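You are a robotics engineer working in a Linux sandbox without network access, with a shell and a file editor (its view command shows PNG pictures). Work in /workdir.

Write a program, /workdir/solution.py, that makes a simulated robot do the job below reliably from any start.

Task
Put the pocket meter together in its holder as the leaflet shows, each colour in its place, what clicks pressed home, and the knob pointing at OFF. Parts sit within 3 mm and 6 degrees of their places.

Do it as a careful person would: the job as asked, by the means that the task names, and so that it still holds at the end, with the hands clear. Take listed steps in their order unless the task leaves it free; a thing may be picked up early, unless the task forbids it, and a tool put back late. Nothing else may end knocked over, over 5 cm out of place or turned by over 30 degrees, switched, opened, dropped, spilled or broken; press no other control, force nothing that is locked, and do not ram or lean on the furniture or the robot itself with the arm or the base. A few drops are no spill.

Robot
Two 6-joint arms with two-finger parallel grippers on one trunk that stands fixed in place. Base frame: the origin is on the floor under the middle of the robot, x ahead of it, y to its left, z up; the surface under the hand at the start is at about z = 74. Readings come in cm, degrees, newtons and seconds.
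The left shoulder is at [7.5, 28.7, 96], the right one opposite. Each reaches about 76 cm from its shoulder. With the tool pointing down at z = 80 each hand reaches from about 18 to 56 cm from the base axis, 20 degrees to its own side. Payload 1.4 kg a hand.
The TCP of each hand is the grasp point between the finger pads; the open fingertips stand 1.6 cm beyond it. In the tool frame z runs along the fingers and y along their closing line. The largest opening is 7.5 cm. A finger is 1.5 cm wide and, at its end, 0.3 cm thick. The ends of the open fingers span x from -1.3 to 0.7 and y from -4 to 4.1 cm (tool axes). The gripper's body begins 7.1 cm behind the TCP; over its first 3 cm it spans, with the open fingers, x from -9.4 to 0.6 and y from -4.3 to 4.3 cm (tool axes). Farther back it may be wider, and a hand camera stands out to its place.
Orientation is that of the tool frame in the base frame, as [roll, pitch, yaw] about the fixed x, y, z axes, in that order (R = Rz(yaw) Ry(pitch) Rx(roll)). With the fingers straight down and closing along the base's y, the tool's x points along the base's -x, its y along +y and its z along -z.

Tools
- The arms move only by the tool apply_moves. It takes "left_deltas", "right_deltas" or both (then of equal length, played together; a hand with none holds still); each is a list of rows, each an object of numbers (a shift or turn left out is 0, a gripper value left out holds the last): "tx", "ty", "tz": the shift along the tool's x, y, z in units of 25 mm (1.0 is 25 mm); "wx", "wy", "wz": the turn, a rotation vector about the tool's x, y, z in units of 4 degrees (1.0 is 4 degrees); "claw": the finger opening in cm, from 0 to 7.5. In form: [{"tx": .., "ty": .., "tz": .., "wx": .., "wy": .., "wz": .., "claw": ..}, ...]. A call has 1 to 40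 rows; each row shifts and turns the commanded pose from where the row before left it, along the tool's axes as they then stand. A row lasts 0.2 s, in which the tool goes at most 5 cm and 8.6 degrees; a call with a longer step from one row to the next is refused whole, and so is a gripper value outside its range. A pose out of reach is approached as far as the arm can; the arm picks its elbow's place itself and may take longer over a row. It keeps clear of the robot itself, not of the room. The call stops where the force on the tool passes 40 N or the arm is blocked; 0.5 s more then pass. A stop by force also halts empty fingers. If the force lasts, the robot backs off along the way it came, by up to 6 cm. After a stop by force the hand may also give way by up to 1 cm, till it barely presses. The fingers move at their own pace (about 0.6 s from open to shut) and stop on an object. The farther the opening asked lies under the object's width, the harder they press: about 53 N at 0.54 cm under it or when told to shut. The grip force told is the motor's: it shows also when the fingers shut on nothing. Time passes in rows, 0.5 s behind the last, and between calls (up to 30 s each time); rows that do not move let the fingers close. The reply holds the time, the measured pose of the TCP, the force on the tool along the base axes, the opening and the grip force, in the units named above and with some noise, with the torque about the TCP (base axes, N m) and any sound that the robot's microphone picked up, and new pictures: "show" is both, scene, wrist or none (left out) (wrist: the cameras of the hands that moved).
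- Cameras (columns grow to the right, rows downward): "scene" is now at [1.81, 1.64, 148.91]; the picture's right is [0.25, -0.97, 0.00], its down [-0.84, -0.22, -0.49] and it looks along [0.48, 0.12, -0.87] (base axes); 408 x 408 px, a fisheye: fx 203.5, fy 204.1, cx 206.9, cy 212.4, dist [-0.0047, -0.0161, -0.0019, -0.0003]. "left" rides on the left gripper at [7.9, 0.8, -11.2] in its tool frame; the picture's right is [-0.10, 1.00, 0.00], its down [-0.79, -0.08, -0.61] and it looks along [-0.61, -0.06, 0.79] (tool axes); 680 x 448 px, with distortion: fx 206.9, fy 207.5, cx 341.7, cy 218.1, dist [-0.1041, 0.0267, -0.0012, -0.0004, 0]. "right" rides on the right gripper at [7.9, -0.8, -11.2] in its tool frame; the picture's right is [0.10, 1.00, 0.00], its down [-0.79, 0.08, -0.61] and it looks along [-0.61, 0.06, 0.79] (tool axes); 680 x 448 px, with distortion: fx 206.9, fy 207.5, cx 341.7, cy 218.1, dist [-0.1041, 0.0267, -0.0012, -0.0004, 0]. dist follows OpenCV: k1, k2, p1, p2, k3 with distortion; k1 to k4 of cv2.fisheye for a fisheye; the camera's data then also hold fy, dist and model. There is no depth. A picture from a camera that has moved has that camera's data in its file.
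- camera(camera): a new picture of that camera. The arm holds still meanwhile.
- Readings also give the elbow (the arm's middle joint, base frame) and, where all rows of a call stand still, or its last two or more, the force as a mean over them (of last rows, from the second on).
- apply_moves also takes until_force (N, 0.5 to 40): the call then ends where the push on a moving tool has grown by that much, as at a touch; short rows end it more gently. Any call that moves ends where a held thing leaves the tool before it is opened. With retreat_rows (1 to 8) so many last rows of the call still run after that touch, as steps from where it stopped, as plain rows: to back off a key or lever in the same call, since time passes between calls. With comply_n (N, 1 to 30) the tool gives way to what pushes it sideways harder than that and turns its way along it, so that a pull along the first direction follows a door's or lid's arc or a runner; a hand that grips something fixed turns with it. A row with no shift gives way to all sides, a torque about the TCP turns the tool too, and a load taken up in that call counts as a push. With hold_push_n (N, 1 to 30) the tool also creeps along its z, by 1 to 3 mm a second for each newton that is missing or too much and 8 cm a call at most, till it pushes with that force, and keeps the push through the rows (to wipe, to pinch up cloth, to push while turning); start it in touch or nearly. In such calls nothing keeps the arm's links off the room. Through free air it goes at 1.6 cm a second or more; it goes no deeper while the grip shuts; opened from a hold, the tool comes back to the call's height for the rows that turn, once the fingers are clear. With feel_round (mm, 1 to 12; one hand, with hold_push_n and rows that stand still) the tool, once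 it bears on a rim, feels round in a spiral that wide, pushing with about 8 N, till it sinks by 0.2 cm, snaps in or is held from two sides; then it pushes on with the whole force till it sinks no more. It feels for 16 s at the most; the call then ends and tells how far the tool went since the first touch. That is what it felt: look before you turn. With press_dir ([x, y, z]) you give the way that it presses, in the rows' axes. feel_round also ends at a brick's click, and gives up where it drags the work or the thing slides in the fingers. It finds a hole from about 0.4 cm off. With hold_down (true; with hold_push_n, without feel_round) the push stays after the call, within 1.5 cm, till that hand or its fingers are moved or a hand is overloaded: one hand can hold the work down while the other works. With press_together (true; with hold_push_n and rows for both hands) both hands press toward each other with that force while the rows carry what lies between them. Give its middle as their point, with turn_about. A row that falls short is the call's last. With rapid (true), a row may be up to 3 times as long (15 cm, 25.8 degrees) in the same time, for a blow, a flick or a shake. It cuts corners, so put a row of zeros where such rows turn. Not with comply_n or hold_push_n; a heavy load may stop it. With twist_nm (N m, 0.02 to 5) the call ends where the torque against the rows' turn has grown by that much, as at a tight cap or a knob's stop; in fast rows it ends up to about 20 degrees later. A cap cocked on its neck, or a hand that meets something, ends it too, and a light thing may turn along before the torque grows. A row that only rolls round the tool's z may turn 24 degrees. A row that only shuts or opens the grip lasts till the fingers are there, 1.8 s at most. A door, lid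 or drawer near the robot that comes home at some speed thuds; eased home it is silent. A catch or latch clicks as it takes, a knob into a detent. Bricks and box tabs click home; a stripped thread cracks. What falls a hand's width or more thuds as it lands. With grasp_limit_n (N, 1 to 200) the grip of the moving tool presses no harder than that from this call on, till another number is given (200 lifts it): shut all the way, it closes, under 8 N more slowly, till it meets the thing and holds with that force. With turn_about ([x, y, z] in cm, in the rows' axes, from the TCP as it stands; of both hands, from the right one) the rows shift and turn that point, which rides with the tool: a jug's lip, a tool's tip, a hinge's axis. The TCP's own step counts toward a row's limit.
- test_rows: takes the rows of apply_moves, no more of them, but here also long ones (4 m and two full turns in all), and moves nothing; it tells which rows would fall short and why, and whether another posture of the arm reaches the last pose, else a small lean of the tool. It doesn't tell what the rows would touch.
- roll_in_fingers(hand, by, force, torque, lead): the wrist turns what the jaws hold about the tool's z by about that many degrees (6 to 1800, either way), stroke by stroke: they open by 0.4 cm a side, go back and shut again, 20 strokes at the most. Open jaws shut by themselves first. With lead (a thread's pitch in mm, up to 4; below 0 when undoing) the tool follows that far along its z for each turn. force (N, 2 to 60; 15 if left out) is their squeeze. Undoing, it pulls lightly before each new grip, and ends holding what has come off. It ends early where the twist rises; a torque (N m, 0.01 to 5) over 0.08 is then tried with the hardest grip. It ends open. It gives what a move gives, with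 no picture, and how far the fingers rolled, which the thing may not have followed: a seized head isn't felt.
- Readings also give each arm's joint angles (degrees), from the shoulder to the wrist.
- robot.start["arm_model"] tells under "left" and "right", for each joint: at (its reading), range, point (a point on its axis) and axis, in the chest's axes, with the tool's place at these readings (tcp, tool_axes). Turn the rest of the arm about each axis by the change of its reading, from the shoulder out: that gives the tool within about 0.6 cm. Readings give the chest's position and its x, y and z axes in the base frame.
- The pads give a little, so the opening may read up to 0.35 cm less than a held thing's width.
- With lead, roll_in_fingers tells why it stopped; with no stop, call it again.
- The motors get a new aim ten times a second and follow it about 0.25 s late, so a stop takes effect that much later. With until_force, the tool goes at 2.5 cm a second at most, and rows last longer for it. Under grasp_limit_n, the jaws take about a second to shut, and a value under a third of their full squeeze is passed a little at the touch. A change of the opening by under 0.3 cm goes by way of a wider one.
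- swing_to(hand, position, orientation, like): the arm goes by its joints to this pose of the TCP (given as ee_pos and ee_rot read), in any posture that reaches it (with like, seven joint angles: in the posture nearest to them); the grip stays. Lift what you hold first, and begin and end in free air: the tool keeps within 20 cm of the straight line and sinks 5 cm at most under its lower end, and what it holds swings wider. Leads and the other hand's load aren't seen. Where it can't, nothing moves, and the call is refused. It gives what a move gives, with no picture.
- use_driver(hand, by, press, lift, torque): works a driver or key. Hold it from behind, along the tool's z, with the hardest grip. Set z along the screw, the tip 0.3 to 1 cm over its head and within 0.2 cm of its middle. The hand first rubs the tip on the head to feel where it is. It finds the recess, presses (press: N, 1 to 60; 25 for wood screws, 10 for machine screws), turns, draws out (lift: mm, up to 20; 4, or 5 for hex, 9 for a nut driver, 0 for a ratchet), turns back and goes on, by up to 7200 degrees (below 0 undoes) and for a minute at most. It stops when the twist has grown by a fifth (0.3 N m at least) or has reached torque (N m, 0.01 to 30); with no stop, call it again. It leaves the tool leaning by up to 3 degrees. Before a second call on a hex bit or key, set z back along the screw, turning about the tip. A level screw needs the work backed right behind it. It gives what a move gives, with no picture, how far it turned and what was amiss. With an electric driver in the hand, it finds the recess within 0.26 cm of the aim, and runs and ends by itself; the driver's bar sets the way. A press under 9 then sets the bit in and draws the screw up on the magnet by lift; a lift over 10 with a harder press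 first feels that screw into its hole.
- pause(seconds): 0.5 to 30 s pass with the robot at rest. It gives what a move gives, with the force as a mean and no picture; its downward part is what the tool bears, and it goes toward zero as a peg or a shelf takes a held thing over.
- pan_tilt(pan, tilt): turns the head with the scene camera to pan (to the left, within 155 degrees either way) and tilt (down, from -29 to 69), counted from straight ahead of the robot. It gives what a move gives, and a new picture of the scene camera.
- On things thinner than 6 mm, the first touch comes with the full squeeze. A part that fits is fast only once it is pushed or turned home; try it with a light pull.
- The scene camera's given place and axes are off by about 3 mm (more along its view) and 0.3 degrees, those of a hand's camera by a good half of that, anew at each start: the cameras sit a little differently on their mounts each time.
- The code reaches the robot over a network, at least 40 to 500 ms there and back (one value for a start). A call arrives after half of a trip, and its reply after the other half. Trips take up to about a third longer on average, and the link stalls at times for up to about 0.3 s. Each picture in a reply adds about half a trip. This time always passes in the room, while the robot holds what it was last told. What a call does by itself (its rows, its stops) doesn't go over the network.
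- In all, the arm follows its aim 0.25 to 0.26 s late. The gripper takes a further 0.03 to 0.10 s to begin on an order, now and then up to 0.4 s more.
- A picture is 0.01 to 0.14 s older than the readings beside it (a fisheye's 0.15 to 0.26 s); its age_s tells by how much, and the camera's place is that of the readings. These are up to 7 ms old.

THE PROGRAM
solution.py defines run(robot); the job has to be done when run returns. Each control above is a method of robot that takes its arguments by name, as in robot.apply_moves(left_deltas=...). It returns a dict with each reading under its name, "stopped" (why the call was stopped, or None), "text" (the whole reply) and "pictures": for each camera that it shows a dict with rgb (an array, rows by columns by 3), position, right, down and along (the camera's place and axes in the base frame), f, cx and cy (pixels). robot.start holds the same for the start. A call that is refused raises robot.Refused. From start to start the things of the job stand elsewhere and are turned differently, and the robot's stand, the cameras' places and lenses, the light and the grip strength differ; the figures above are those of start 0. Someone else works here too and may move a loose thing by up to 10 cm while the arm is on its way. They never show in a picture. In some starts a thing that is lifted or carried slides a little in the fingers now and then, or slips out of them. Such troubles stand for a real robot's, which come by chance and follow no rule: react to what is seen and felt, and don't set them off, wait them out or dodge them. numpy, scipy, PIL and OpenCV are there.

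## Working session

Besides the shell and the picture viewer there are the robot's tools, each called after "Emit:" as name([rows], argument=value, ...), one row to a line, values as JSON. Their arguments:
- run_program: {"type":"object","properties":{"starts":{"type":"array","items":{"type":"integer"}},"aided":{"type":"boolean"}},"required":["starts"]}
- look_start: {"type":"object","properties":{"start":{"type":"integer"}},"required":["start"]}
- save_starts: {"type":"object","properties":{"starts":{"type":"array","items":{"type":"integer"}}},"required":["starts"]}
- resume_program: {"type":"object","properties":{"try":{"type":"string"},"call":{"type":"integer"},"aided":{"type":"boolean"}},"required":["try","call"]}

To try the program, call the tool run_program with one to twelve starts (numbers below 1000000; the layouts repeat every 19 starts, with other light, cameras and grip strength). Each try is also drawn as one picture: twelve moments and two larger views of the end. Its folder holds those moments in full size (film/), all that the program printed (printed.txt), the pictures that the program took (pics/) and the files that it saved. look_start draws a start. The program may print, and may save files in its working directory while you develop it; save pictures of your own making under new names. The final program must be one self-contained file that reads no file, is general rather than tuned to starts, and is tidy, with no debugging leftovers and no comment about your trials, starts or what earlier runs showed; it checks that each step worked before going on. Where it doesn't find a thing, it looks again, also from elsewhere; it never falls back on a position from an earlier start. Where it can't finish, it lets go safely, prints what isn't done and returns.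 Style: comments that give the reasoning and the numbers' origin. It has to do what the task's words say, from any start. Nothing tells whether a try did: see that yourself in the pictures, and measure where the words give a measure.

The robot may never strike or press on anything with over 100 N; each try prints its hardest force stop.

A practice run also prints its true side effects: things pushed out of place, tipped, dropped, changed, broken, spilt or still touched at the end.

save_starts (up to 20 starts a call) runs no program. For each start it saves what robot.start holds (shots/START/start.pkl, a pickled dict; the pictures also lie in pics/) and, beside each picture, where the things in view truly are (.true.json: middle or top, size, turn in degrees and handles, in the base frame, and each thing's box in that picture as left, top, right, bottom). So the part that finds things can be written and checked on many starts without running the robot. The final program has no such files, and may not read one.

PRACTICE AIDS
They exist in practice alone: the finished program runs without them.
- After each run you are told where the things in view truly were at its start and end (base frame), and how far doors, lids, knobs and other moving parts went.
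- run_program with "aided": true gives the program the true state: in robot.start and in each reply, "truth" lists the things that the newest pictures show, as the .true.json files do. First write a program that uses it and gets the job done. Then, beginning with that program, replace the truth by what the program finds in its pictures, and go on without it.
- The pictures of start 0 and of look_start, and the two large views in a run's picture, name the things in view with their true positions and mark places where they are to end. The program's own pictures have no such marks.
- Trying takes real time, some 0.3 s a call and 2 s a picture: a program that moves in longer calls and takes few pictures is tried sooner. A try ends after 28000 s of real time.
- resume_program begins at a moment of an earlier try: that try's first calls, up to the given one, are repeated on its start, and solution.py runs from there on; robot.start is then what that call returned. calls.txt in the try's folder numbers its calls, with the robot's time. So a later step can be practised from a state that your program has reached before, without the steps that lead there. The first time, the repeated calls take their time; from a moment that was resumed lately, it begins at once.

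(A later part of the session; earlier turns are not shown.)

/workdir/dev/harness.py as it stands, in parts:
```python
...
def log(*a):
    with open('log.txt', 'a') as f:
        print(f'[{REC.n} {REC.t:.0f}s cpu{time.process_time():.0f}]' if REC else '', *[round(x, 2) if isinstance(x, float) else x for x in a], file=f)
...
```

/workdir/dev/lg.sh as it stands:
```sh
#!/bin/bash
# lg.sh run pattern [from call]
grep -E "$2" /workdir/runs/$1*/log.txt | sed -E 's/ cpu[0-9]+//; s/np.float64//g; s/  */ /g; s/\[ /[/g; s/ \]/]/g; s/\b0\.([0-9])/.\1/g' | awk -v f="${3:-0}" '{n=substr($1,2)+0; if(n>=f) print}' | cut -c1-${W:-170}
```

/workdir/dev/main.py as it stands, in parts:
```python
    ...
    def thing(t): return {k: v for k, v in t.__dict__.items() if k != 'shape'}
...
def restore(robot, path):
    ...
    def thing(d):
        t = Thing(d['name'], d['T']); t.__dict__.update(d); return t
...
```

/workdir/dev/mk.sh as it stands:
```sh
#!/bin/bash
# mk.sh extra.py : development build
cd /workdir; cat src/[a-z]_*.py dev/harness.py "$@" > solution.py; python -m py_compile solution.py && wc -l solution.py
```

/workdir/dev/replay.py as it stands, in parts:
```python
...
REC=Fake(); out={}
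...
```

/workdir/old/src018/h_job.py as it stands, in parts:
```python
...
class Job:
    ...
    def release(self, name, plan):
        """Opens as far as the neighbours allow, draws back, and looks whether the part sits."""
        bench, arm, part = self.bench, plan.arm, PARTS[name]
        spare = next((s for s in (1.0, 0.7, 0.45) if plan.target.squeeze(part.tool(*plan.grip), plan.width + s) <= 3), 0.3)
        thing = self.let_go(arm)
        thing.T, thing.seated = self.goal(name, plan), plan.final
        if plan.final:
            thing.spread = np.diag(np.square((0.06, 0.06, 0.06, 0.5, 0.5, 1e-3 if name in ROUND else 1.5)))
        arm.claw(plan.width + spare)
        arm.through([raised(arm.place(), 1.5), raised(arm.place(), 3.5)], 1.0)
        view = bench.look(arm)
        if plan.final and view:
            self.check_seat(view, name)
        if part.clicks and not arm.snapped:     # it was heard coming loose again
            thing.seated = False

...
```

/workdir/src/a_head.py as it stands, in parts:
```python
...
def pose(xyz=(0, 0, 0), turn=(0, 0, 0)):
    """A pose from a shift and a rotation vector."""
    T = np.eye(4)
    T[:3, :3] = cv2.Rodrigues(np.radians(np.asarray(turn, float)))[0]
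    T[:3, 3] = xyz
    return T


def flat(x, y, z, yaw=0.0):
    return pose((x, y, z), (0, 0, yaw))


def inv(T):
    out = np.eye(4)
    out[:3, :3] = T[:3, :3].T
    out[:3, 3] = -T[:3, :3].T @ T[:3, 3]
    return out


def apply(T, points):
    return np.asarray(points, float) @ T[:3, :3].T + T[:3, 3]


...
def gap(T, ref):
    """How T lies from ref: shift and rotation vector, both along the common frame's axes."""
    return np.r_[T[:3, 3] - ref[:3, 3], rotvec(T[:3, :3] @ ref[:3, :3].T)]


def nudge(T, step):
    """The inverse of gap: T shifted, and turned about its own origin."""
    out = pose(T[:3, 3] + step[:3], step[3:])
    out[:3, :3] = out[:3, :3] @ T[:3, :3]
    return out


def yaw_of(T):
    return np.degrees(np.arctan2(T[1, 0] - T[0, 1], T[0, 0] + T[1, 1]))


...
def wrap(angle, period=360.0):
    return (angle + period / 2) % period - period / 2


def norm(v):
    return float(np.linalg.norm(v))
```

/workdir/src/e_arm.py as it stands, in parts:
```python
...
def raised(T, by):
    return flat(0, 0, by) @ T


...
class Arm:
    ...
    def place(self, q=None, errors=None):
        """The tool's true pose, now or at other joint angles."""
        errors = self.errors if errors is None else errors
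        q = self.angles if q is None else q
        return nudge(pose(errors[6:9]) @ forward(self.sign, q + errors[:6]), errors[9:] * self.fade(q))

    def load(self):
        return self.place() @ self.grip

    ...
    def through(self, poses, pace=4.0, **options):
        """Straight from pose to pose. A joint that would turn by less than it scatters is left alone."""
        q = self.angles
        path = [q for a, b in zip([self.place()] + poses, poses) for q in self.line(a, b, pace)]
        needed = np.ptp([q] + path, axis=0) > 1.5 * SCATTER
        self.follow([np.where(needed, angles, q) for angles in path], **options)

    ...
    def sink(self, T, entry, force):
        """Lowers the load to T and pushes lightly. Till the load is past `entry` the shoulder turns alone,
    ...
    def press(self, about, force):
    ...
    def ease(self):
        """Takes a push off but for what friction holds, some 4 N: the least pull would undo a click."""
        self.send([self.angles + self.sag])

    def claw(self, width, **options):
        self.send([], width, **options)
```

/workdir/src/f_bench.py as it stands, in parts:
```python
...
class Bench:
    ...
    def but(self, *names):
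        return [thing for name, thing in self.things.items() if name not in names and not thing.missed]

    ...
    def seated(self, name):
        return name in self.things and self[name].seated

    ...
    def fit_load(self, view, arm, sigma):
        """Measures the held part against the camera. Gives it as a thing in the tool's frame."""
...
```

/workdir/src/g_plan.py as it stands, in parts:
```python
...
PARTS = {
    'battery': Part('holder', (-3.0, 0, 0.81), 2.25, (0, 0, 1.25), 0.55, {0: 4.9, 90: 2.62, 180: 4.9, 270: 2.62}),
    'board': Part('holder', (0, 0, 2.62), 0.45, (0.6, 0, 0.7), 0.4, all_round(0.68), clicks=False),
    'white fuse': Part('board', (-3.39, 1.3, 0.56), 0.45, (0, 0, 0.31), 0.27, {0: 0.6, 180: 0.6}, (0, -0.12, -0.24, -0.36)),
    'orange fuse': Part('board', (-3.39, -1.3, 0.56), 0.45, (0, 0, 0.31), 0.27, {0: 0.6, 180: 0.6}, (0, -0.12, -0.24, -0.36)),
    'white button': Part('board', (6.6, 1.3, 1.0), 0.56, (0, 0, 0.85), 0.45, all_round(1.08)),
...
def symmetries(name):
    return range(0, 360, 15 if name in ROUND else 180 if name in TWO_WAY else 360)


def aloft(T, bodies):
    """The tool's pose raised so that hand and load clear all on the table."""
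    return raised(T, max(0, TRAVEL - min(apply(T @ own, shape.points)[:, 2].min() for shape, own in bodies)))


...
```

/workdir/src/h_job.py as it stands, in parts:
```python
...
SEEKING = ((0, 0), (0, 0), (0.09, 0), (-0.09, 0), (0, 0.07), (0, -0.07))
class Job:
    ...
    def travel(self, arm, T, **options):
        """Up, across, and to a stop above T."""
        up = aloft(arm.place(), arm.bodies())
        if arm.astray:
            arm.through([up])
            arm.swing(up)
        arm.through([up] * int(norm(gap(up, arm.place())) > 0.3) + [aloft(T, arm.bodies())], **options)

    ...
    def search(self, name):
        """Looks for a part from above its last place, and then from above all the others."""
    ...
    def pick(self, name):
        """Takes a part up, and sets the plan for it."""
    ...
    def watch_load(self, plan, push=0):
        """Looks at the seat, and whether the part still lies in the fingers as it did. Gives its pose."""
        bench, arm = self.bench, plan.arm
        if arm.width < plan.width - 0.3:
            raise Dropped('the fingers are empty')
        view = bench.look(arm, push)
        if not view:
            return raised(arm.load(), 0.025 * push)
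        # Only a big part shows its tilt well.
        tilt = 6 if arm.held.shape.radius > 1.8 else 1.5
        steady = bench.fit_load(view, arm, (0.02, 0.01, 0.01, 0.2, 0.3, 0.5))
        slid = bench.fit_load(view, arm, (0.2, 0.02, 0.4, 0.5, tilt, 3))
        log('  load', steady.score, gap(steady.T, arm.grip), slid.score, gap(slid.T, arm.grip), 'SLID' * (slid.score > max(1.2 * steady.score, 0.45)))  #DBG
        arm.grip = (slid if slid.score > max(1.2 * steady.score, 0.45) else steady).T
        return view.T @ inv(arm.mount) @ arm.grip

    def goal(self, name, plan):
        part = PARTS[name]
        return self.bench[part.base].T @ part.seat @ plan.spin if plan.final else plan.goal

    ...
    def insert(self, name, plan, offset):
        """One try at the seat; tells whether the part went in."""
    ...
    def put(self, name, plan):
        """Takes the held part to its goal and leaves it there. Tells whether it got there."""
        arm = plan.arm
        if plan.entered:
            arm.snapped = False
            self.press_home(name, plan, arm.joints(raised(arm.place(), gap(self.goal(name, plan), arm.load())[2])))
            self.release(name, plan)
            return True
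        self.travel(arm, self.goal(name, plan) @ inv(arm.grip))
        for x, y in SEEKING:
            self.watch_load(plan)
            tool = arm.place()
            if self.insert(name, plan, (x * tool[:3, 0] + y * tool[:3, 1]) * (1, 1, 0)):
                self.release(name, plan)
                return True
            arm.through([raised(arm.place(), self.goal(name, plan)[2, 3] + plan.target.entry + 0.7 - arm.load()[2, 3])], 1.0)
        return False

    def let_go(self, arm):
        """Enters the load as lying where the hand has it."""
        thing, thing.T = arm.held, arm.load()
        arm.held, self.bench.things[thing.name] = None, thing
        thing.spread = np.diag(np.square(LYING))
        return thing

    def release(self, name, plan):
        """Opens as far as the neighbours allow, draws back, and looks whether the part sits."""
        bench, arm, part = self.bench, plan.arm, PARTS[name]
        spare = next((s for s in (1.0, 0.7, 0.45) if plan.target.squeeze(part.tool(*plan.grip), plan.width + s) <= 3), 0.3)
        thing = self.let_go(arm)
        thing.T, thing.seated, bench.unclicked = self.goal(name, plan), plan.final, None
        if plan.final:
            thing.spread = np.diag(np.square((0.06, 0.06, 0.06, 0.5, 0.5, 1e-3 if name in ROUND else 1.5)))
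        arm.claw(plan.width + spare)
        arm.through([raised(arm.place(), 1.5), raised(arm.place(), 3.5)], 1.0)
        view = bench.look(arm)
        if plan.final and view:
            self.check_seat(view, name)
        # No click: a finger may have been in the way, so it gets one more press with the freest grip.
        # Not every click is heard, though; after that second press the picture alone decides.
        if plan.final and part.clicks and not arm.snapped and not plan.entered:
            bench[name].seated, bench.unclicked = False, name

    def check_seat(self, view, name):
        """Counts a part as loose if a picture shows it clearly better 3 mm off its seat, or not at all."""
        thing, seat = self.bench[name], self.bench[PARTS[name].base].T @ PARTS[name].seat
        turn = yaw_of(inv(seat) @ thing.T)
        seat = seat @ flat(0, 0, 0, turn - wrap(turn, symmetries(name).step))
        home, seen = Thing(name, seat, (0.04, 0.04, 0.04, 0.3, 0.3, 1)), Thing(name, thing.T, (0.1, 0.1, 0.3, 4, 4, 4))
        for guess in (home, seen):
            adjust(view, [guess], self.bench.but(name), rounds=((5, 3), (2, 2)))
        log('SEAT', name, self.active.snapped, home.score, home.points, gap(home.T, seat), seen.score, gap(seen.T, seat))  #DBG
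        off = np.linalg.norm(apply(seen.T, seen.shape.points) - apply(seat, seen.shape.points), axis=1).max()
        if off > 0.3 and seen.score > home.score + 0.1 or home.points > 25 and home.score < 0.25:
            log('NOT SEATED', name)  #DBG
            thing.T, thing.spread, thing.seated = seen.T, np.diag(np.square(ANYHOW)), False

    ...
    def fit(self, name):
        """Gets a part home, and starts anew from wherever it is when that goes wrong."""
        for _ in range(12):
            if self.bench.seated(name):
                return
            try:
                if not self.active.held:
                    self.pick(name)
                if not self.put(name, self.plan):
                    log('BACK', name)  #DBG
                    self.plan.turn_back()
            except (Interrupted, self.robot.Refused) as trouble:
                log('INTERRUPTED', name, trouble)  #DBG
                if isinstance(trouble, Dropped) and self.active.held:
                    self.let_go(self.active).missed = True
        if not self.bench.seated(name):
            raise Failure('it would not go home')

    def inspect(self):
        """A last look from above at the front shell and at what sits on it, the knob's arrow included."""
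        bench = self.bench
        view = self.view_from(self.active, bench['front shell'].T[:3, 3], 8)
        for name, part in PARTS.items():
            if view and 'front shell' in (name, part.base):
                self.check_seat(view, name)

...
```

Emit:
run_program(starts=[23])

```text
start 23: the program ran to its end; ended at 299 s after 134 calls; force stops 0; side effects: none; picture: runs/019_start23/film.png
truly, at the start (base frame, cm): meter board middle [41.2, 22.3, 77.1], turned -87.0 degrees; display block middle [42.6, -11.9, 75.5], turned 36.0 degrees; switch rotor middle [32.5, 1.1, 75.5], turned -14.0 degrees; block battery middle [41.8, -0.7, 75.6], turned -90.0 degrees; white fuse middle [25.4, -3.3, 75.9], turned -90.0 degrees; orange fuse middle [25.4, 0.7, 75.9], turned -90.0 degrees; white button middle [28.1, -7.2, 75.5], turned 160.0 degrees; black button middle [22.9, -10.5, 75.5], turned -32.0 degrees; meter front shell middle [40.8, 31.0, 75.7], turned -87.0 degrees; range knob middle [35.7, -8.3, 75.9], turned 35.0 degrees; black socket collar middle [37.8, -4.3, 75.3], turned -3.0 degrees; red socket collar middle [34.0, -4.5, 75.3], turned 77.0 degrees; meter back shell middle [38.5, 13.0, 75.8], turned -90.0 degrees; parts board middle [41.0, 26.8, 74.9], turned -87.0 degrees; parts board middle [33.6, -5.4, 75.0], turned -90.0 degrees; folded grey t-shirt middle [36.9, -33.7, 76.9], turned -89.0 degrees
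truly, at the end (base frame, cm): meter board middle [38.6, 13.2, 78.3], turned -88.0 degrees; display block middle [42.6, -11.9, 75.5], turned 36.0 degrees; switch rotor middle [32.5, 1.1, 75.5], turned -14.0 degrees; white fuse middle [35.2, 14.4, 77.9], turned -88.0 degrees; orange fuse middle [35.2, 11.9, 77.7], turned -89.0 degrees; white button middle [28.1, -7.2, 75.5], turned 160.0 degrees; black button middle [22.9, -10.5, 75.5], turned -32.0 degrees; meter front shell middle [40.8, 31.0, 75.7], turned -87.0 degrees; range knob middle [35.7, -8.3, 75.9], turned 35.0 degrees; black socket collar middle [37.8, -4.3, 75.3], turned -3.0 degrees; red socket collar middle [34.0, -4.5, 75.3], turned 77.0 degrees; remote control middle [24.5, -55.5, 74.8], turned -88.0 degrees; folded grey t-shirt middle [36.9, -33.7, 76.9], turned -89.0 degrees; mended tuner middle [40.4, -55.0, 74.9], turned -2.0 degrees; folded grey t-shirt middle [37.6, -33.4, 74.9], turned -91.0 degrees; parts board middle [41.0, 26.8, 74.9], turned -87.0 degrees
Stopped at white button: upto.
Not in place: white button, black button, rotor, display, front shell, knob, black collar, red collar.
```

```bash
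cd /workdir && cat /tmp/tp1.txt /tmp/tp2.txt; python dev/ins.py 019; W=150 dev/lg.sh 019 'PLAN|SEAT|height|press|STOP|EXTRA|review|BACK|INTERR'
```

```text
0 11 display:l3.1/30 knob:r5.5/30
1 19 battery:r1.0/8>[42 -8 75] battery:r1.0/8
2 10 white f:l10.1/0 orange :l11.1/0 display:l4.3/30
3 11 display:r7.9/30 knob:l3.3/24
4 18 white f:l27.5/-18 orange :l27.5/-18 knob:r6.3/24
5 33 battery:r3.0/30>[41  8 74] battery:l1.9/8 display:r1.1/24>[34  2 74] display:l1.2/24 knob:r0.8/16>[43  3 74] knob:l0.7/16
6 16 display:r5.4/30 knob:l3.7/24
7 9 white b:r4.3/30 display:r5.1/30
8 26 battery:l6.2/30 black b:l3.1/30 display:r0.8/8>[34  3 74] display:l2.2/24 knob:r2.5/8>[ 45 -14  75] knob:l3.3/30
9 15 battery:l5.5/24 display:r0.6/16>[34  4 74] display:l1.8/16
10 21 battery:r3.0/30>[36  0 74] battery:l0.8/8 display:r1.3/24>[36  0 74] display:l1.5/24 knob:r3.6/24
11 18 battery:r6.9/30 display:r2.4/8>[37  5 74] display:r2.0/24 knob:r3.5/16
12 19 battery:r1.0/16>[ 32 -12  75] battery:r1.0/8 white f:l10.8/8 orange :l11.3/0
13 24 battery:r8.2/30>[32 -1 74] battery:l0.9/8 display:r2.5/30>[34 -2 74] display:l0.5/16 knob:l5.4/30
14 49 white f:l32.7/-18 orange :r27.4/-18>[36 -5 75] orange :l22.0/8
15 12 
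16 10 white f:l11.9/-6 orange :l11.9/-6 display:r3.5/24 knob:l4.2/0
17 12 battery:r3.1/30>[36  0 74] battery:l0.8/8 display:r8.6/30 knob:r10.9/24
18 8 white f:l9.9/0 display:l5.6/30
== battery
  23@16 l8 5m| 4m2l(.3,-.4,4.1) p7(-.7)* S.77/.86(.3,1.0,2.6;-2,1)
== board
  23@36 l16 3m| 4m2l(-.0,-.3,.1) h.5 S.77/.77(-.1,.3,.7;-0,0)
== white fuse
  23@53 l-12 4m| 4m2l(-.4,.7,3.3) p7(-.6) SLID h3.7 4m3l(-.5,1.1,-2.4) p7(-4.1) h2.9 p12(1.2) p17(.8) p22(.4) S.72/.71(-.4,-.6,1.1;-0,-1)
  23@85 l8 4m| p7(-4.1)* S.76/.76(-1.0,.4,1.0;5,2)
== orange fuse
  23@98 l-12 4m| 4m2l(-.5,.2,1.6) p7(-.7) h.3 p12(-1.5) p17(-2.0) p22(-2.8) S.71/.72(-1.1,.5,1.7;-4,-0)
  23@121 l16 3m| p7(-1.3)* S.74/.72(-.6,-.2,-.3;-0,0)
[16 52s] PLAN battery True ('left', (1.6), 'yaw', 270, 270, 'lean', 8, 1.0, 0, array([35.6, 13.3, 74.8]))
[32 94s] EXTRA {'heard': 'snap'}
[32 94s] press7 [-.04 -.02 -.07 .39 .91 .29] [-.2, .0, 11.2] 2.58 True
[36 99s] SEAT battery True .77 151 [.02 -.02 .04 .01 .09 .2] .86 [.03 .1 .26 -2.4 .65 .26]
[36 99s] PLAN board True ('left', (.1), 'yaw', 348, 345, 'lean', 16, 1.0, 0, array([38.6, 13.3, 76.6]))
[50 126s] height .05
[53 132s] SEAT board False .77 576 [-.01 .03 .06 -.08 .03 -.22] .77 [-.01 .03 .07 -.13 .04 -.24]
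[53 132s] PLAN white fuse True ('left', (25.2), 'yaw', 1, 0, 'lean', -12, 1.0, -.12, array([35.2, 14.7, 77.2]))
[68 164s] press7 [.1 .07 -.06 .27 -.21 -.15] [.1, -.2, 9.4] .54 False
[69 164s] height .37
[71 167s] review seated board .14 .63 [.1 -.04 .76 .18 -.09 -.18]
[73 171s] review seated board .14 .62 [.21 .05 .38 .6 .39 1.41]
[75 175s] review seated board .14 .21 [-.06 .07 .21 -.15 .28 1.83]
[77 182s] press7 [.11 .13 -.41 .37 .07 -.27] [1.5, -.8, 8.9] .54 False
[78 182s] review seated board .29 .62 [.08 .14 -.6 -.35 .06 1.6]
[78 182s] height .29
[79 186s] press12 [.05 .09 .12 .62 .04 -1.79] [1.5, -1.0, 14.4] .54 False
[80 188s] press17 [.05 .09 .08 .63 .07 -1.79] [.4, -.9, 18.3] .54 False
[81 190s] press22 [.06 .08 .04 .6 .02 -1.79] [.3, -.5, 22.2] .54 False
[85 195s] SEAT white fuse False .72 98 [-.02 -.04 -0. .01 0. .85] .71 [-.04 -.06 .11 -.04 -1.04 2.74]
[85 195s] PLAN white fuse True ('left', (2.8), 'yaw', 5, 5, 'lean', 8, 1.0, -.12, array([35.4, 14.6, 77.7]))
[89 202s] review white fuse .47 .49 [0. -.01 -0. -0. .02 -1.]
[93 210s] review seated board .49 .62 [.02 .09 0. .11 -.25 1.09]
[94 213s] EXTRA {'heard': 'snap'}
[94 213s] press7 [.03 -.09 -.41 .06 1. .01] [.3, -1.3, 9.4] .52 True
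[98 218s] review seated board .22 .69 [-.04 -.41 .02 -4.93 -1.69 -2.05]
[98 218s] SEAT white fuse True .76 95 [0. .01 -0. -0. .03 -.11] .76 [-.1 .04 .1 4.97 1.81 .12]
[98 218s] PLAN orange fuse True ('left', (25.3), 'yaw', 1, 3, 'lean', -12, 1.0, -.12, array([35.5, 11.8, 77.7]))
[113 253s] press7 [.03 .09 -.07 .28 .02 .1] [-.6, .3, 9.6] .55 False
[114 253s] review seated battery .08 .2 [-0. .07 .03 -.67 -.03 -.18]
[114 253s] review seated board .34 .6 [-.1 .07 .04 4.65 1.7 .08]
[114 253s] height .03
[115 259s] press12 [.12 .08 -.15 -4.34 -1.71 .1] [-.6, .0, 14.0] .55 False
[116 261s] press17 [.11 .08 -.2 -4.33 -1.71 .1] [.0, -.6, 18.9] .55 False
[117 263s] press22 [.14 .11 -.28 -4.22 -1.73 .09] [.4, -.2, 24.7] .55 False
[121 268s] review seated board .13 .62 [-.03 .32 -.05 3.55 -1.31 -.13]
[121 268s] review seated white fuse .2 .46 [-.04 .01 0. -.03 -.17 -.7]
[121 268s] review seated orange fuse .34 .73 [-.02 .06 0. -.07 -.7 -.86]
[121 268s] SEAT orange fuse False .71 75 [-.04 .05 -.02 -.01 -.03 -.32] .72 [-.11 .05 .17 -4.29 -.31 -1.73]
[121 268s] PLAN orange fuse True ('left', (.6), 'yaw', 1, 1, 'lean', 16, 1.0, 0, array([35.3, 12.1, 77.6]))
[123 275s] review seated white fuse .25 .64 [-.04 .24 .03 -.48 -.99 2.27]
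[125 278s] review orange fuse .48 .48 [0. -.03 0. 0. -.05 .17]
[129 288s] EXTRA {'heard': 'snap'}
[129 288s] press7 [-.17 .02 -.13 -4.31 .01 -.49] [1.0, -1.3, 7.8] .53 True
[133 293s] SEAT orange fuse True .74 92 [-.04 -.02 -.03 .01 -.02 -.4] .72 [-.06 -.02 -.03 -.12 .34 -.93]
```

View /workdir/runs/019_start23/film.png

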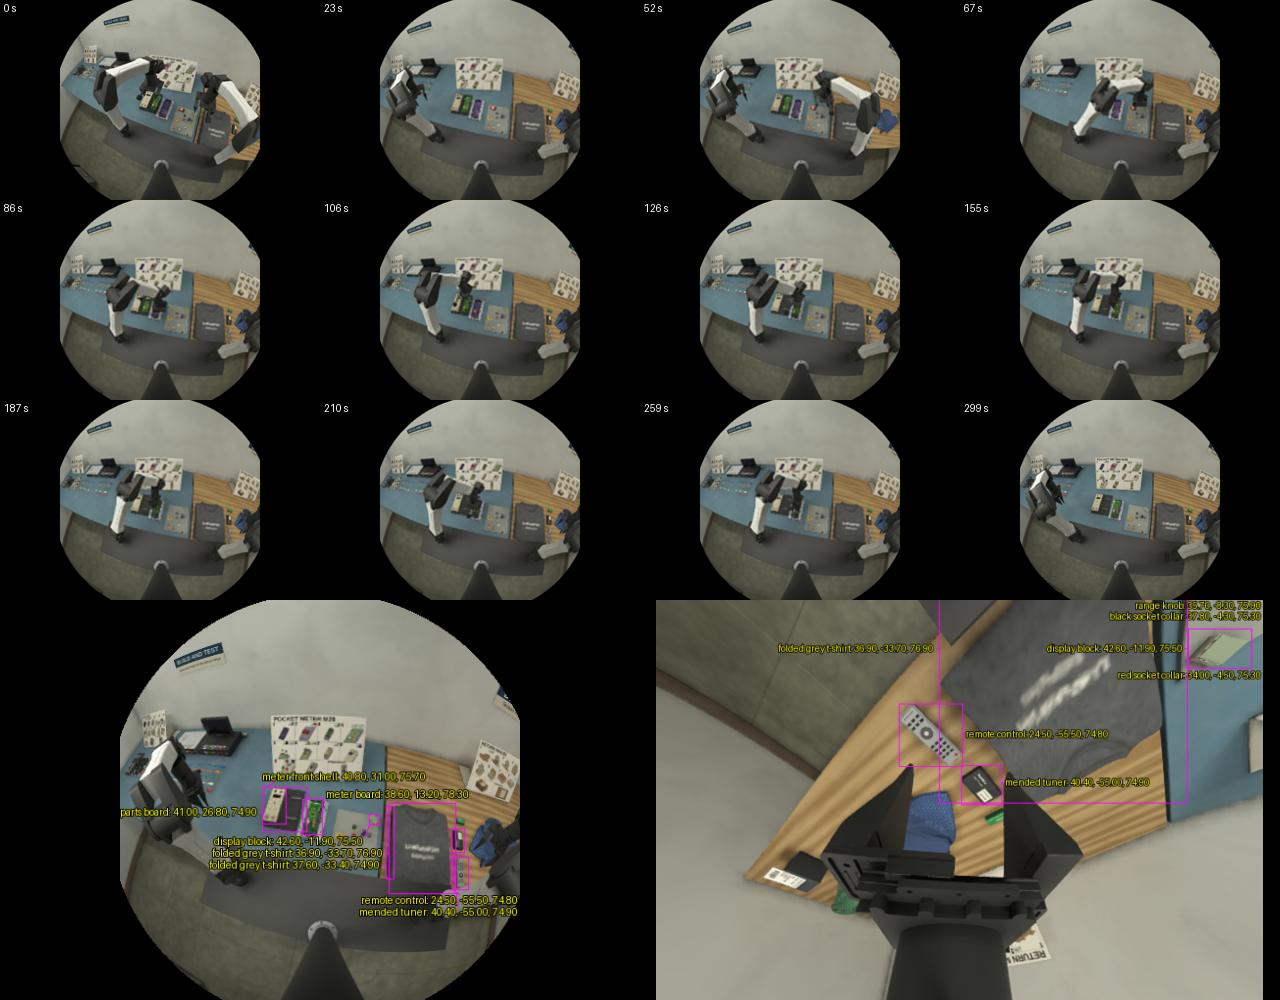

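```bash
cd /workdir && W=200 dev/lg.sh 019 'load|look|  in |press|height|grip' 58 | head -24; python dev/pics.py 019 66 69 71; cat dev/pics.py
```

```text
[61 149s] look left doubt 1.25 score .8 off [.03 0. -.02 .03 -.1 .01] {}
[61 149s] grip slip [-.05 0. -.04 0. -.12 0.] fit [-.03 .01 -0. 0. .11 .08] dz [.07 .01 -.02 .3 .01 .05]
[64 155s] look left doubt 3.89 score .74 off [.08 -.1 .03 -.19 -.52 -0.] {}
[64 155s] load .62 [.01 -0. 0. 0. -.03 -.12] .59 [0. -0. .08 0. .27 -.54] 
[66 158s] look left doubt 1.7 score .7 off [.03 -.01 -0. .02 -.04 .01] {}
[66 158s] load .62 [.01 0. 0. 0. -.02 -.03] .64 [0. -0. .07 0. .7 -.46] 
[67 162s] in [-.04 .07 .33 .18 .04 -.12] [-.9, 1.0, 5.7] .54 False
[68 164s] press7 [.1 .07 -.06 .27 -.21 -.15] [.1, -.2, 9.4] .54 False
[69 164s] look left doubt 6.66 score .71 off [-.13 -.04 -.05 -.11 .41 .08] {}
[69 164s] load .58 [.01 0. 0. 0. -.03 .17] .7 [.17 0. -.27 -0. -.69 2.07] SLID
[69 164s] height .37
[71 167s] look left doubt 1.62 score .53 off [-.01 -.02 -0. -.05 .07 .03] {'board': (.14, 266)}
[71 167s] look left doubt 1.62 score .53 off [-.01 -.02 -0. -.05 .07 .03] {'board': (.14, 264)}
[71 167s] load .71 [0. 0. 0. 0. -0. -.02] .75 [.05 0. -.07 .01 .16 .28] 
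[73 171s] look left doubt 1.19 score .55 off [-0. -.01 -0. .07 -.03 -.11] {'board': (.14, 285)}
[73 171s] look left doubt 1.19 score .55 off [-0. -.01 -0. .07 -.03 -.11] {'board': (.14, 285)}
[73 171s] load .72 [-0. 0. -0. 0. -.01 -.05] .75 [.03 .01 -.05 .02 .18 -.03] 
[75 175s] look left doubt 1.22 score .54 off [.01 .01 .01 -.01 -.02 .05] {'board': (.14, 288)}
[75 175s] look left doubt 1.22 score .54 off [.01 .01 .01 -.01 -.02 .05] {'board': (.14, 289)}
[75 175s] load .59 [-.02 0. -0. 0. .04 .04] .56 [-.07 0. .08 .01 -.01 -.7] 
[76 180s] in [-.05 .11 -.24 .22 .49 -.31] [-2.1, -.1, 1.9] .54 False
[77 182s] press7 [.11 .13 -.41 .37 .07 -.27] [1.5, -.8, 8.9] .54 False
[78 182s] look left doubt 6.67 score .57 off [-.13 -.06 -.07 -.18 .44 -.01] {'board': (.27, 286)}
[78 182s] look left doubt 6.67 score .58 off [-.13 -.06 -.07 -.18 .43 -.01] {'board': (.29, 283)}
exec(open('/workdir/dev/lib.py').read())
run=sys.argv[1]; p=pictures(run); ns=[int(a) for a in sys.argv[2:]]; ims=[]
for n in ns:
    im=p[n][1]['rgb'][::-1,::-1][150:400,215:465]; ims.append(cv2.resize(im,None,fx=2,fy=2,interpolation=cv2.INTER_CUBIC))
sheet(ims,min(3,len(ims)),labels=ns)
```

View /tmp/a.png

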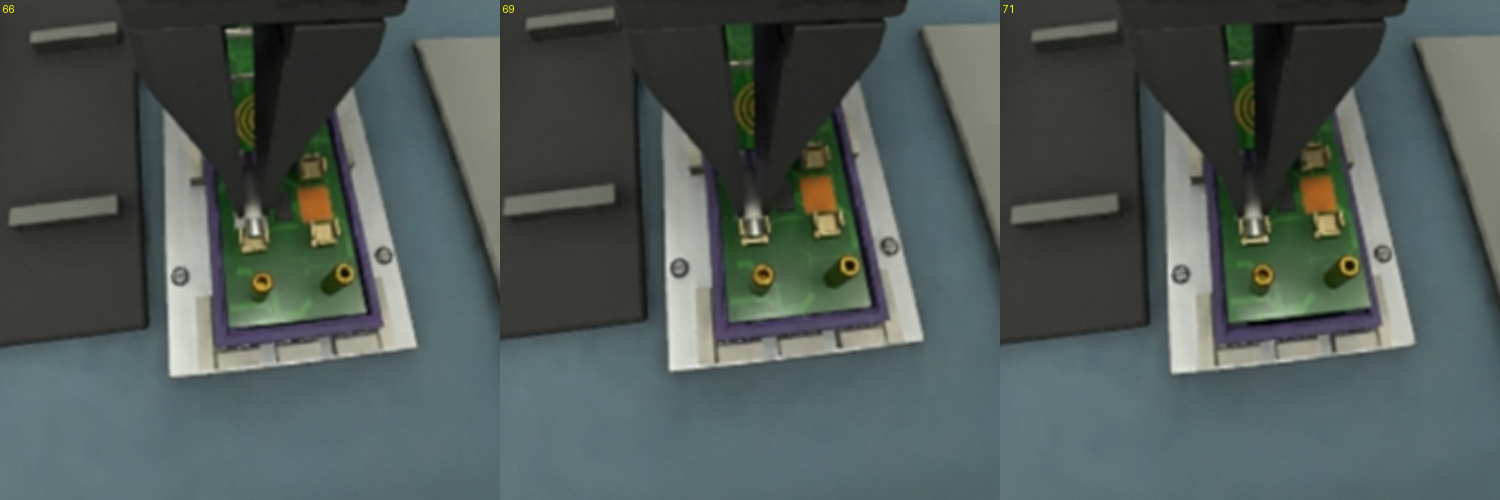

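```bash
cd /workdir && for r in runs/01[5-9]_*; do python - "$r" <<'E'
import sys,re
r=sys.argv[1]
try: L=open(r+'/log.txt').read().split('\n')
except: sys.exit()
part=''
for i,l in enumerate(L):
    m=re.search(r'PLAN (.*?) (True|False)',l)
    if m: part=m.group(1)
    if 'SLID' in l:
        prev=[x for x in L[max(0,i-6):i] if re.search(r'press|  in |grip',x)]
        l=re.sub(r'\s+',' ',l); l=re.sub(r' \d+s cpu\d+','',l).replace('0.','.')
        m=re.match(r'(\[\d+\]) load (\S+) \[.*?\] (\S+) (\[.*?\])',l)
        print(r[5:],part,*m.groups(), 'PUSH' if prev and 'grip' not in prev[-1] else '')
E
done
```

```text
017_start20 battery [47] .23 .63 [-.01 .01 .26 .3 -1.64 .87] 
017_start20 white button [203] .47 .76 [ .01 . -.19 -.01 .09 .11] 
017_start20 red collar [483] .59 .75 [-.17 -. .05 -.01 .1 .11] 
017_start33 battery [41] .4 .67 [-.01 -. .17 -.01 -2.19 .53] 
017_start33 white fuse [143] .58 .75 [ .15 . -.29 . -.65 1.5 ] PUSH
018_start23 battery [32] .26 .85 [ .28 .01 -.06 .09 -.48 -.38] 
018_start23 white fuse [117] .55 .72 [ .13 . -.25 . -.66 1.63] PUSH
018_start27 battery [45] .57 .74 [ .01 -.01 -.14 -.19 -17.16 -.25] PUSH
018_start33 battery [54] .14 .51 [-.01 -.01 .41 -.29 -5.17 -.41] PUSH
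018_start33 battery [77] .34 .47 [ -.48 -.01 -.49 -.04 -19.92 -.17] PUSH
018_start33 battery [126] .29 .68 [ .01 -. -.5 -.15 -13.51 .27] PUSH
019_start23 white fuse [69] .58 .7 [ .17 . -.27 -. -.69 2.07] PUSH
```

```bash
cd /workdir && ls runs | tr '\n' ' '; echo; for r in runs/01[2-9]_*; do grep -E "STOPPED|NOT SEATED|BACK|thud|pop'" $r/log.txt | sed -E "s/ [0-9]+s cpu[0-9]+//" | cut -c1-130 | sed "s|^|${r:5} |" | head -6; done
```

```text
002_start7 003_start7 004_start3 005_start7 006_start6 007_start3 007_start6 008_start22 008_start3 008_start41 008_start60 008_start79 009_start79 010_start100 010_start101 010_start95 010_start96 010_start97 010_start98 010_start99 011_start95 012_start100 012_start101 012_start102 012_start103 012_start104 012_start96 012_start97 012_start98 012_start99 013_start114 013_start95 014_start19 015_start20 015_start21 015_start24 015_start25 015_start26 015_start33 016_start22 016_start3 017_start20 017_start24 017_start33 018_start23 018_start27 018_start33 019_start23 
014_start19 [219] STOPPED stopped in row 5 (right hand): the arm was blocked; the commanded pose is now the measured one
015_start20 [343] EXTRA {'heard': 'pop'}
015_start21 [151] EXTRA {'heard': 'pop'}
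015_start26 [314] EXTRA {'heard': 'pop'}
015_start33 [245] STOPPED stopped in row 2 (left hand): the held thing left the tool; the commanded pose is now the measured one
017_start20 [481] STOPPED stopped in row 6 (left hand): the force on the tool passed its limit at 40 N (the readings are from after the stop);
017_start20 [482] EXTRA {'heard': 'pop', 'stops so far': '1, the hardest at 40 N'}
017_start20 [503] EXTRA {'heard': 'pop', 'stops so far': '1, the hardest at 40 N'}
017_start20 [535] EXTRA {'heard': 'pop', 'stops so far': '1, the hardest at 40 N'}
017_start20 [538] NOT SEATED red collar
017_start20 [556] EXTRA {'heard': 'pop', 'stops so far': '1, the hardest at 40 N'}
017_start33 [27] STOPPED stopped in row 7 (right hand): the held thing left the tool; the commanded pose is now the measured one
017_start33 [173] BACK white fuse
018_start23 [183] BACK white fuse
018_start23 [318] BACK white fuse
018_start23 [430] NOT SEATED white fuse
018_start27 [170] BACK board
018_start27 [316] NOT SEATED white fuse
```

```bash
cd /workdir && W=170 dev/lg.sh 017_start33 'PLAN|STOP|find|INTERR|shut|grip|follow' 20 | head -22; echo; W=170 dev/lg.sh 015_start33 'PLAN|STOP|find|INTERR|shut|grip|follow|Trace|Error' 238 | head -16; cat dev/lg.sh; cat runs/015_start33/printed.txt | tail -3
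```

```text
[21 55s] follow right 5 step [-.62 1.27 0. -2. 0. -.47] miss [-.04 -.19 -.07 -.03 -.01 -.24] sag [.02 -.1 -.23 .18 .03 .15] drag [.01 .08 .04 -.01 .05 -.16]
[22 57s] follow right 3 step [0. -.23 0. 0. 0. 0.] miss [-.12 -.19 .01 -.01 .01 -0.] sag [.01 -.13 -.23 .17 .03 .1] drag [.02 .05 .04 -0. .05 -.13]
[23 58s] follow right 3 step [0. 0. 0. 0. .46 0.] miss [.01 -.03 .01 .02 .05 0.] sag [.01 -.2 -.23 .17 .03 .1] drag [.02 .09 .04 -0. .05 -.13]
[24 60s] follow right 3 step [0. -.21 0. 0. 0. 0.] miss [.02 -.18 .01 -0. .09 0.] sag [.01 -.2 -.23 .17 .04 .1] drag [.02 .09 .04 -0. .06 -.13]
[25 61s] shut 2.59 2.62 22.4
[26 61s] grip slip [.02 -0. -.09 -0. -.02 -0.] fit [.08 -0. .02 -0. .72 .06] dz [.08 -.17 0. -.53 .45 -.35]
[27 66s] STOPPED stopped in row 7 (right hand): the held thing left the tool; the commanded pose is now the measured one
[27 66s] INTERRUPTED battery stopped in row 7 (right hand): the held thing left the tool; the commanded pose is now the measured one
[28 68s] follow right 7 step [0. -7.07 -10.83 23.88 1. 11.48] miss [.01 .02 .48 -1.41 -.21 -.62] sag [.01 -.27 -.23 .17 .04 .1] drag [.02 .13 .04 -0. .06 -.13]
[29 68s] find battery merit .57 score .8 198 [43.33 -6.03 74.8] -60.25 .06 [[.57, .8], [.4, .64], [.32, .19], [.31, .2]]
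[29 68s] PLAN battery True ('right', (1.0), 'yaw', 30, 90, 'lean', 16, 1.0, 0, array([40.6, 8.3, 74.8]))
[30 74s] follow right 6 step [-.24 2.13 8.58 -18.01 -2.25 -14.28] miss [-.19 .08 -.06 .39 -.23 .26] sag [.01 -.26 -.14 .01 -0. -.02] drag [.02 .13 -.02 -.1 .03 -.2]
[32 77s] follow right 6 step [-.18 4.84 3.45 -7.74 0. .76] miss [-.11 -.11 -.04 -.18 -.1 .09] sag [-.03 -.25 -.15 .09 -.05 .03] drag [.04 .14 -.02 -.15 .06 -.24]
[34 82s] follow right 6 step [0. 1.37 .46 -2.1 .22 .21] miss [-.07 .13 -.1 -.22 -.04 .01] sag [-.05 -.27 -.16 .06 -.05 .05] drag [.06 .13 -.03 -.13 .06 -.22]
[35 83s] follow right 3 step [0. 0. 0. -.34 0. 0.] miss [-.01 .04 -.02 -.03 .01 -0.] sag [-.05 -.24 -.18 .01 -.06 .05] drag [.06 .14 -.04 -.1 .05 -.22]
[36 85s] follow right 3 step [0. .11 0. 0. 0. 0.] miss [.02 .1 -0. 0. .09 0.] sag [-.05 -.24 -.18 .01 -.06 .05] drag [.06 .14 -.04 -.1 .05 -.22]
[37 86s] shut 2.57 2.62 22.0
[38 86s] find display merit .26 score .51 265 [36.08 -8.41 74.8] 87.89 .03 [[.3, .28], [.27, .13], [.26, .51], [.25, .12], [.25, .26]]
[38 86s] grip slip [.03 -0. .07 0. .13 0.] fit [.02 0. .01 .08 .24 .18] dz [0. .05 -.01 -.22 .12 -.26]
[39 94s] follow right 7 step [0. -1.73 -.87 2.64 0. 0.] miss [.08 -.4 -.04 0. .01 .11] sag [-.05 -.19 -.18 .01 -.06 .05] drag [.06 .18 -.04 -.1 .05 -.22]
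[40 98s] follow right 18 step [14.46 15.27 -41.64 29.7 -12.14 -44.72] miss [0. -.32 .22 -.04 -.02 .08] sag [-.05 -.27 -.19 .01 -.06 .05] drag [.06 .22 -.04 -.1 .05 -.22]
[42 102s] follow right 5 step [.79 2.49 2.75 -5.02 1.64 0.] miss [.04 -.22 -.72 .26 -.03 .12] sag [-.05 -.34 -.14 -0. -.06 .06] drag [.06 .18 -.06 -.1 .06 -.23]

[242 626s] shut 5.98 6.0 21.6
[243 626s] grip .82 530 slip [.01 -0. -.01 0. -.23 -0.] fit [.02 -.01 .02 .43 -.04 -.15] dz [.03 -.03 .02 -.13 -.11 -.04]
[245 630s] STOPPED stopped in row 2 (left hand): the held thing left the tool; the commanded pose is now the measured one
[245 630s] Traceback (most recent call last):
#!/bin/bash
# lg.sh run pattern [from call]
grep -E "$2" /workdir/runs/$1*/log.txt | sed -E 's/ cpu[0-9]+//; s/np.float64//g; s/  */ /g; s/\[ /[/g; s/ \]/]/g; s/\b0\.([0-9])/.\1/g' | awk -v f="${3:-0}" '{n=substr($1,2)+0; if(n>=f) print}' | cut -c1-${W:-170}
    raise Interrupted(reply['stopped'])
<run_path>.Interrupted: stopped in row 2 (left hand): the held thing left the tool; the commanded pose is now the measured one
```

```bash
cd /workdir && cat > dev/sub.py <<'E'
def sub(path, a, b):
    path = '/workdir/src/' + path
    s = open(path).read(); assert s.count(a) == 1, (path, a, s.count(a)); open(path, 'w').write(s.replace(a, b))
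E
python - <<'E'
exec(open('dev/sub.py').read())
sub('h_job.py', """        # Only a big part shows its tilt well.
        tilt = 6 if arm.held.shape.radius > 1.8 else 1.5
        steady = bench.fit_load(view, arm, (0.02, 0.01, 0.01, 0.2, 0.3, 0.5))
        slid = bench.fit_load(view, arm, (0.2, 0.02, 0.4, 0.5, tilt, 3))
""", """        # Only a big part shows its tilt well. A push slides it along the fingers only; left free
        # both ways, a part that its seat half hides would fit anywhere along the line of sight.
        tilt = 6 if arm.held.shape.radius > 1.8 else 1.5
        steady = bench.fit_load(view, arm, (0.02, 0.01, 0.01, 0.2, 0.3, 0.5))
        slid = bench.fit_load(view, arm, (0.02 if push else 0.2, 0.02, 0.4, 0.5, tilt, 3))
""")
sub('g_plan.py', '''def aloft(T, bodies):''', '''def seat_of(bench, name):
    """Where a part belongs, turned as nearly as it may be to how it lies now."""
    seat = bench[PARTS[name].base].T @ PARTS[name].seat
    turn = yaw_of(inv(seat) @ bench[name].T)
    return seat @ flat(0, 0, 0, turn - wrap(turn, symmetries(name).step))


def apart(thing, T):
    """How far the farthest point of a thing lies from where it would in another pose."""
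    return np.linalg.norm(apply(thing.T, thing.shape.points) - apply(T, thing.shape.points), axis=1).max()


def unseated(bench, name):
    """Whether a part has left its seat; on the rim, one of its edges lies over 4 mm too high."""
    return name in PARTS and apart(bench[name], seat_of(bench, name)) > 0.35


def aloft(T, bodies):''')
sub('h_job.py', """        thing, seat = self.bench[name], self.bench[PARTS[name].base].T @ PARTS[name].seat
        turn = yaw_of(inv(seat) @ thing.T)
        seat = seat @ flat(0, 0, 0, turn - wrap(turn, symmetries(name).step))
""", """        thing, seat = self.bench[name], seat_of(self.bench, name)
""")
sub('h_job.py', """        off = np.linalg.norm(apply(seen.T, seen.shape.points) - apply(seat, seen.shape.points), axis=1).max()
        if off > 0.3 and seen""", """        if apart(seen, seat) > 0.3 and seen""")
sub('h_job.py', """        self.travel(arm, self.goal(name, plan) @ inv(arm.grip))
        for x, y in SEEKING:
            self.watch_load(plan)
            tool = arm.place()
            if self.insert(name, plan, (x * tool[:3, 0] + y * tool[:3, 1]) * (1, 1, 0)):
                self.release(name, plan)
                return True
            arm.through([raised(arm.place(), self.goal(name, plan)[2, 3] + plan.target.entry + 0.7 - arm.load()[2, 3])], 1.0)
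        return False
""", """        self.travel(arm, self.goal(name, plan) @ inv(arm.grip))
        self.watch_load(plan)
        for x, y in SEEKING:
            tool = arm.place()
            if self.insert(name, plan, (x * tool[:3, 0] + y * tool[:3, 1]) * (1, 1, 0)) or not self.withdraw(name, plan):
                self.release(name, plan)
                return True
        return False

    def withdraw(self, name, plan):
        \"\"\"Lifts the load off its seat for a new try. If what it sits on comes along, the load
        was in after all: then both go back down, and the answer is no.\"\"\"
        arm, before = plan.arm, self.goal(name, plan)
        arm.through([raised(arm.place(), before[2, 3] + plan.target.entry + 0.7 - arm.load()[2, 3])], 1.0)
        self.watch_load(plan)
        if gap(self.goal(name, plan), before)[2] < 0.25:
            return True
        log('CAME ALONG', name, gap(self.goal(name, plan), before))  #DBG
        back = nudge(arm.load(), gap(before, self.goal(name, plan)) * (1, 1, 1, 0, 0, 0))
        arm.press(arm.sink(back, 0, 3), 7)
        arm.ease()
        self.watch_load(plan)
        return False
""")
sub('h_job.py', """        arm.claw(plan.width + spare)
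        arm.through([raised(arm.place(), 1.5)""", """            for other in bench.but():       # what sits on it has moved with it
                if (other.seated or other.name == bench.unclicked) and PARTS[other.name].base == name:
                    other.T = seat_of(bench, other.name)
        arm.claw(plan.width + spare)
        arm.through([raised(arm.place(), 1.5)""")
sub('h_job.py', "thing.T, thing.seated, bench.unclicked = self.goal(name, plan), plan.final, None", "thing.T, thing.seated = self.goal(name, plan), plan.final")
sub('h_job.py', """        if plan.final and part.clicks and not arm.snapped and not plan.entered:
            bench[name].seated, bench.unclicked = False, name
""", """        if plan.entered:
            bench.unclicked = None
        elif plan.final and part.clicks and not arm.snapped:
            bench[name].seated, bench.unclicked = False, name
""")
sub('h_job.py', """                if not self.active.held:
                    self.pick(name)
""", """                if not self.active.held:
                    self.restore(PARTS[name].base)
                    self.pick(name)
""")
sub('h_job.py', """    def inspect(self):""", """    def restore(self, name):
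        \"\"\"Seats a part anew that has been knocked out of place, unless the rotor covers its handle.\"\"\"
        if unseated(self.bench, name) and not (name == 'board' and self.bench.seated('rotor')):
            log('RESTORE', name, gap(self.bench[name].T, seat_of(self.bench, name)))  #DBG
            self.bench[name].seated = False
            self.fit(name)

    def inspect(self):""")
E
bash dev/mk.sh dev/main.py; cat dev/replay.py
```

```text
1779 solution.py
# replay.py RUN : runs the present sources on the recorded replies; saves what each look saw
exec(open('/workdir/dev/lib.py').read())
import copy
run=sys.argv[1]; cs=calls(run); P=pictures(run); d=glob.glob(f'/workdir/runs/{run}*')[0]
class Fake:
    Refused=ValueError
    def __init__(s):
        s.start=cs[0][3]; s.n=0; s.t=0
        for c in ('left','right','scene'): s.start['pictures'][c]=loadpic(f'{d}/pics/000_{c}.png')
    def __getattr__(s,name):
        def call(**kw):
            s.n+=1; n,nm,k,r=cs[s.n]; assert nm==name,(n,nm,name)
            if n in P: r['pictures']={P[n][0]:P[n][1]}
            return r
        return call
REC=Fake(); out={}
def log(*a): pass
look=Bench.look
def mylook(self,arm,push=0):
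    v=look(self,arm,push)
    if v: out[REC.n]=dict(side=arm.side,motors=arm.motors,angles=arm.angles,push=push,errors=arm.errors,T=v.T,rgb=v.rgb.clip(0,255).astype(np.uint8),pic={k:x for k,x in P[REC.n][1].items() if k!='rgb'},mount=arm.mount,width=arm.width,held=arm.held and arm.held.name,grip=arm.grip,things={k:(t.T,t.seated) for k,t in self.things.items()})
    return v
Bench.look=mylook
try:
    job=Job(REC); job.survey()
    for name in PARTS: job.fit(name)
except Exception as e: print(repr(e))
pickle.dump(out,open(f'/tmp/looks_{run}.pkl','wb')); print(run,len(out))
```

```bash
cd /workdir && export OMP_NUM_THREADS=1 OPENBLAS_NUM_THREADS=1 && python - <<'E'
s=open('dev/replay.py').read()
s=s.replace("def log(*a): pass", """def log(*a):
    t=' '.join(str(round(x,2) if isinstance(x,float) else x) for x in a)
    if len(sys.argv)>2 and re.search(sys.argv[2],t) and REC.n>=int((sys.argv+[0])[3]): print(REC.n,re.sub(' +',' ',t).replace('0.','.')[:170])""")
open('dev/replay.py','w').write(s)
E
time python dev/replay.py 019 'load|height' 66
```

```text
66  load .62 [ .01 . .001 .002 -.02 -.029] .64 [ .003 -.002 .069 .003 .699 -.458] 
69  load .58 [ .008 .003 .001 .002 -.031 .174] .58 [.001 .003 .042 .003 .001 1.398] 
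69  height .07
AssertionError((71, 'camera', 'apply_moves'))
019 25
real	0m56.964s
user	0m54.219s
sys	0m0.683s
```

```bash
cd /workdir && echo '{}' > dev/cfg.json && rm -rf old/src020 && cp -r src old/src020
```

```text
(no output)
```

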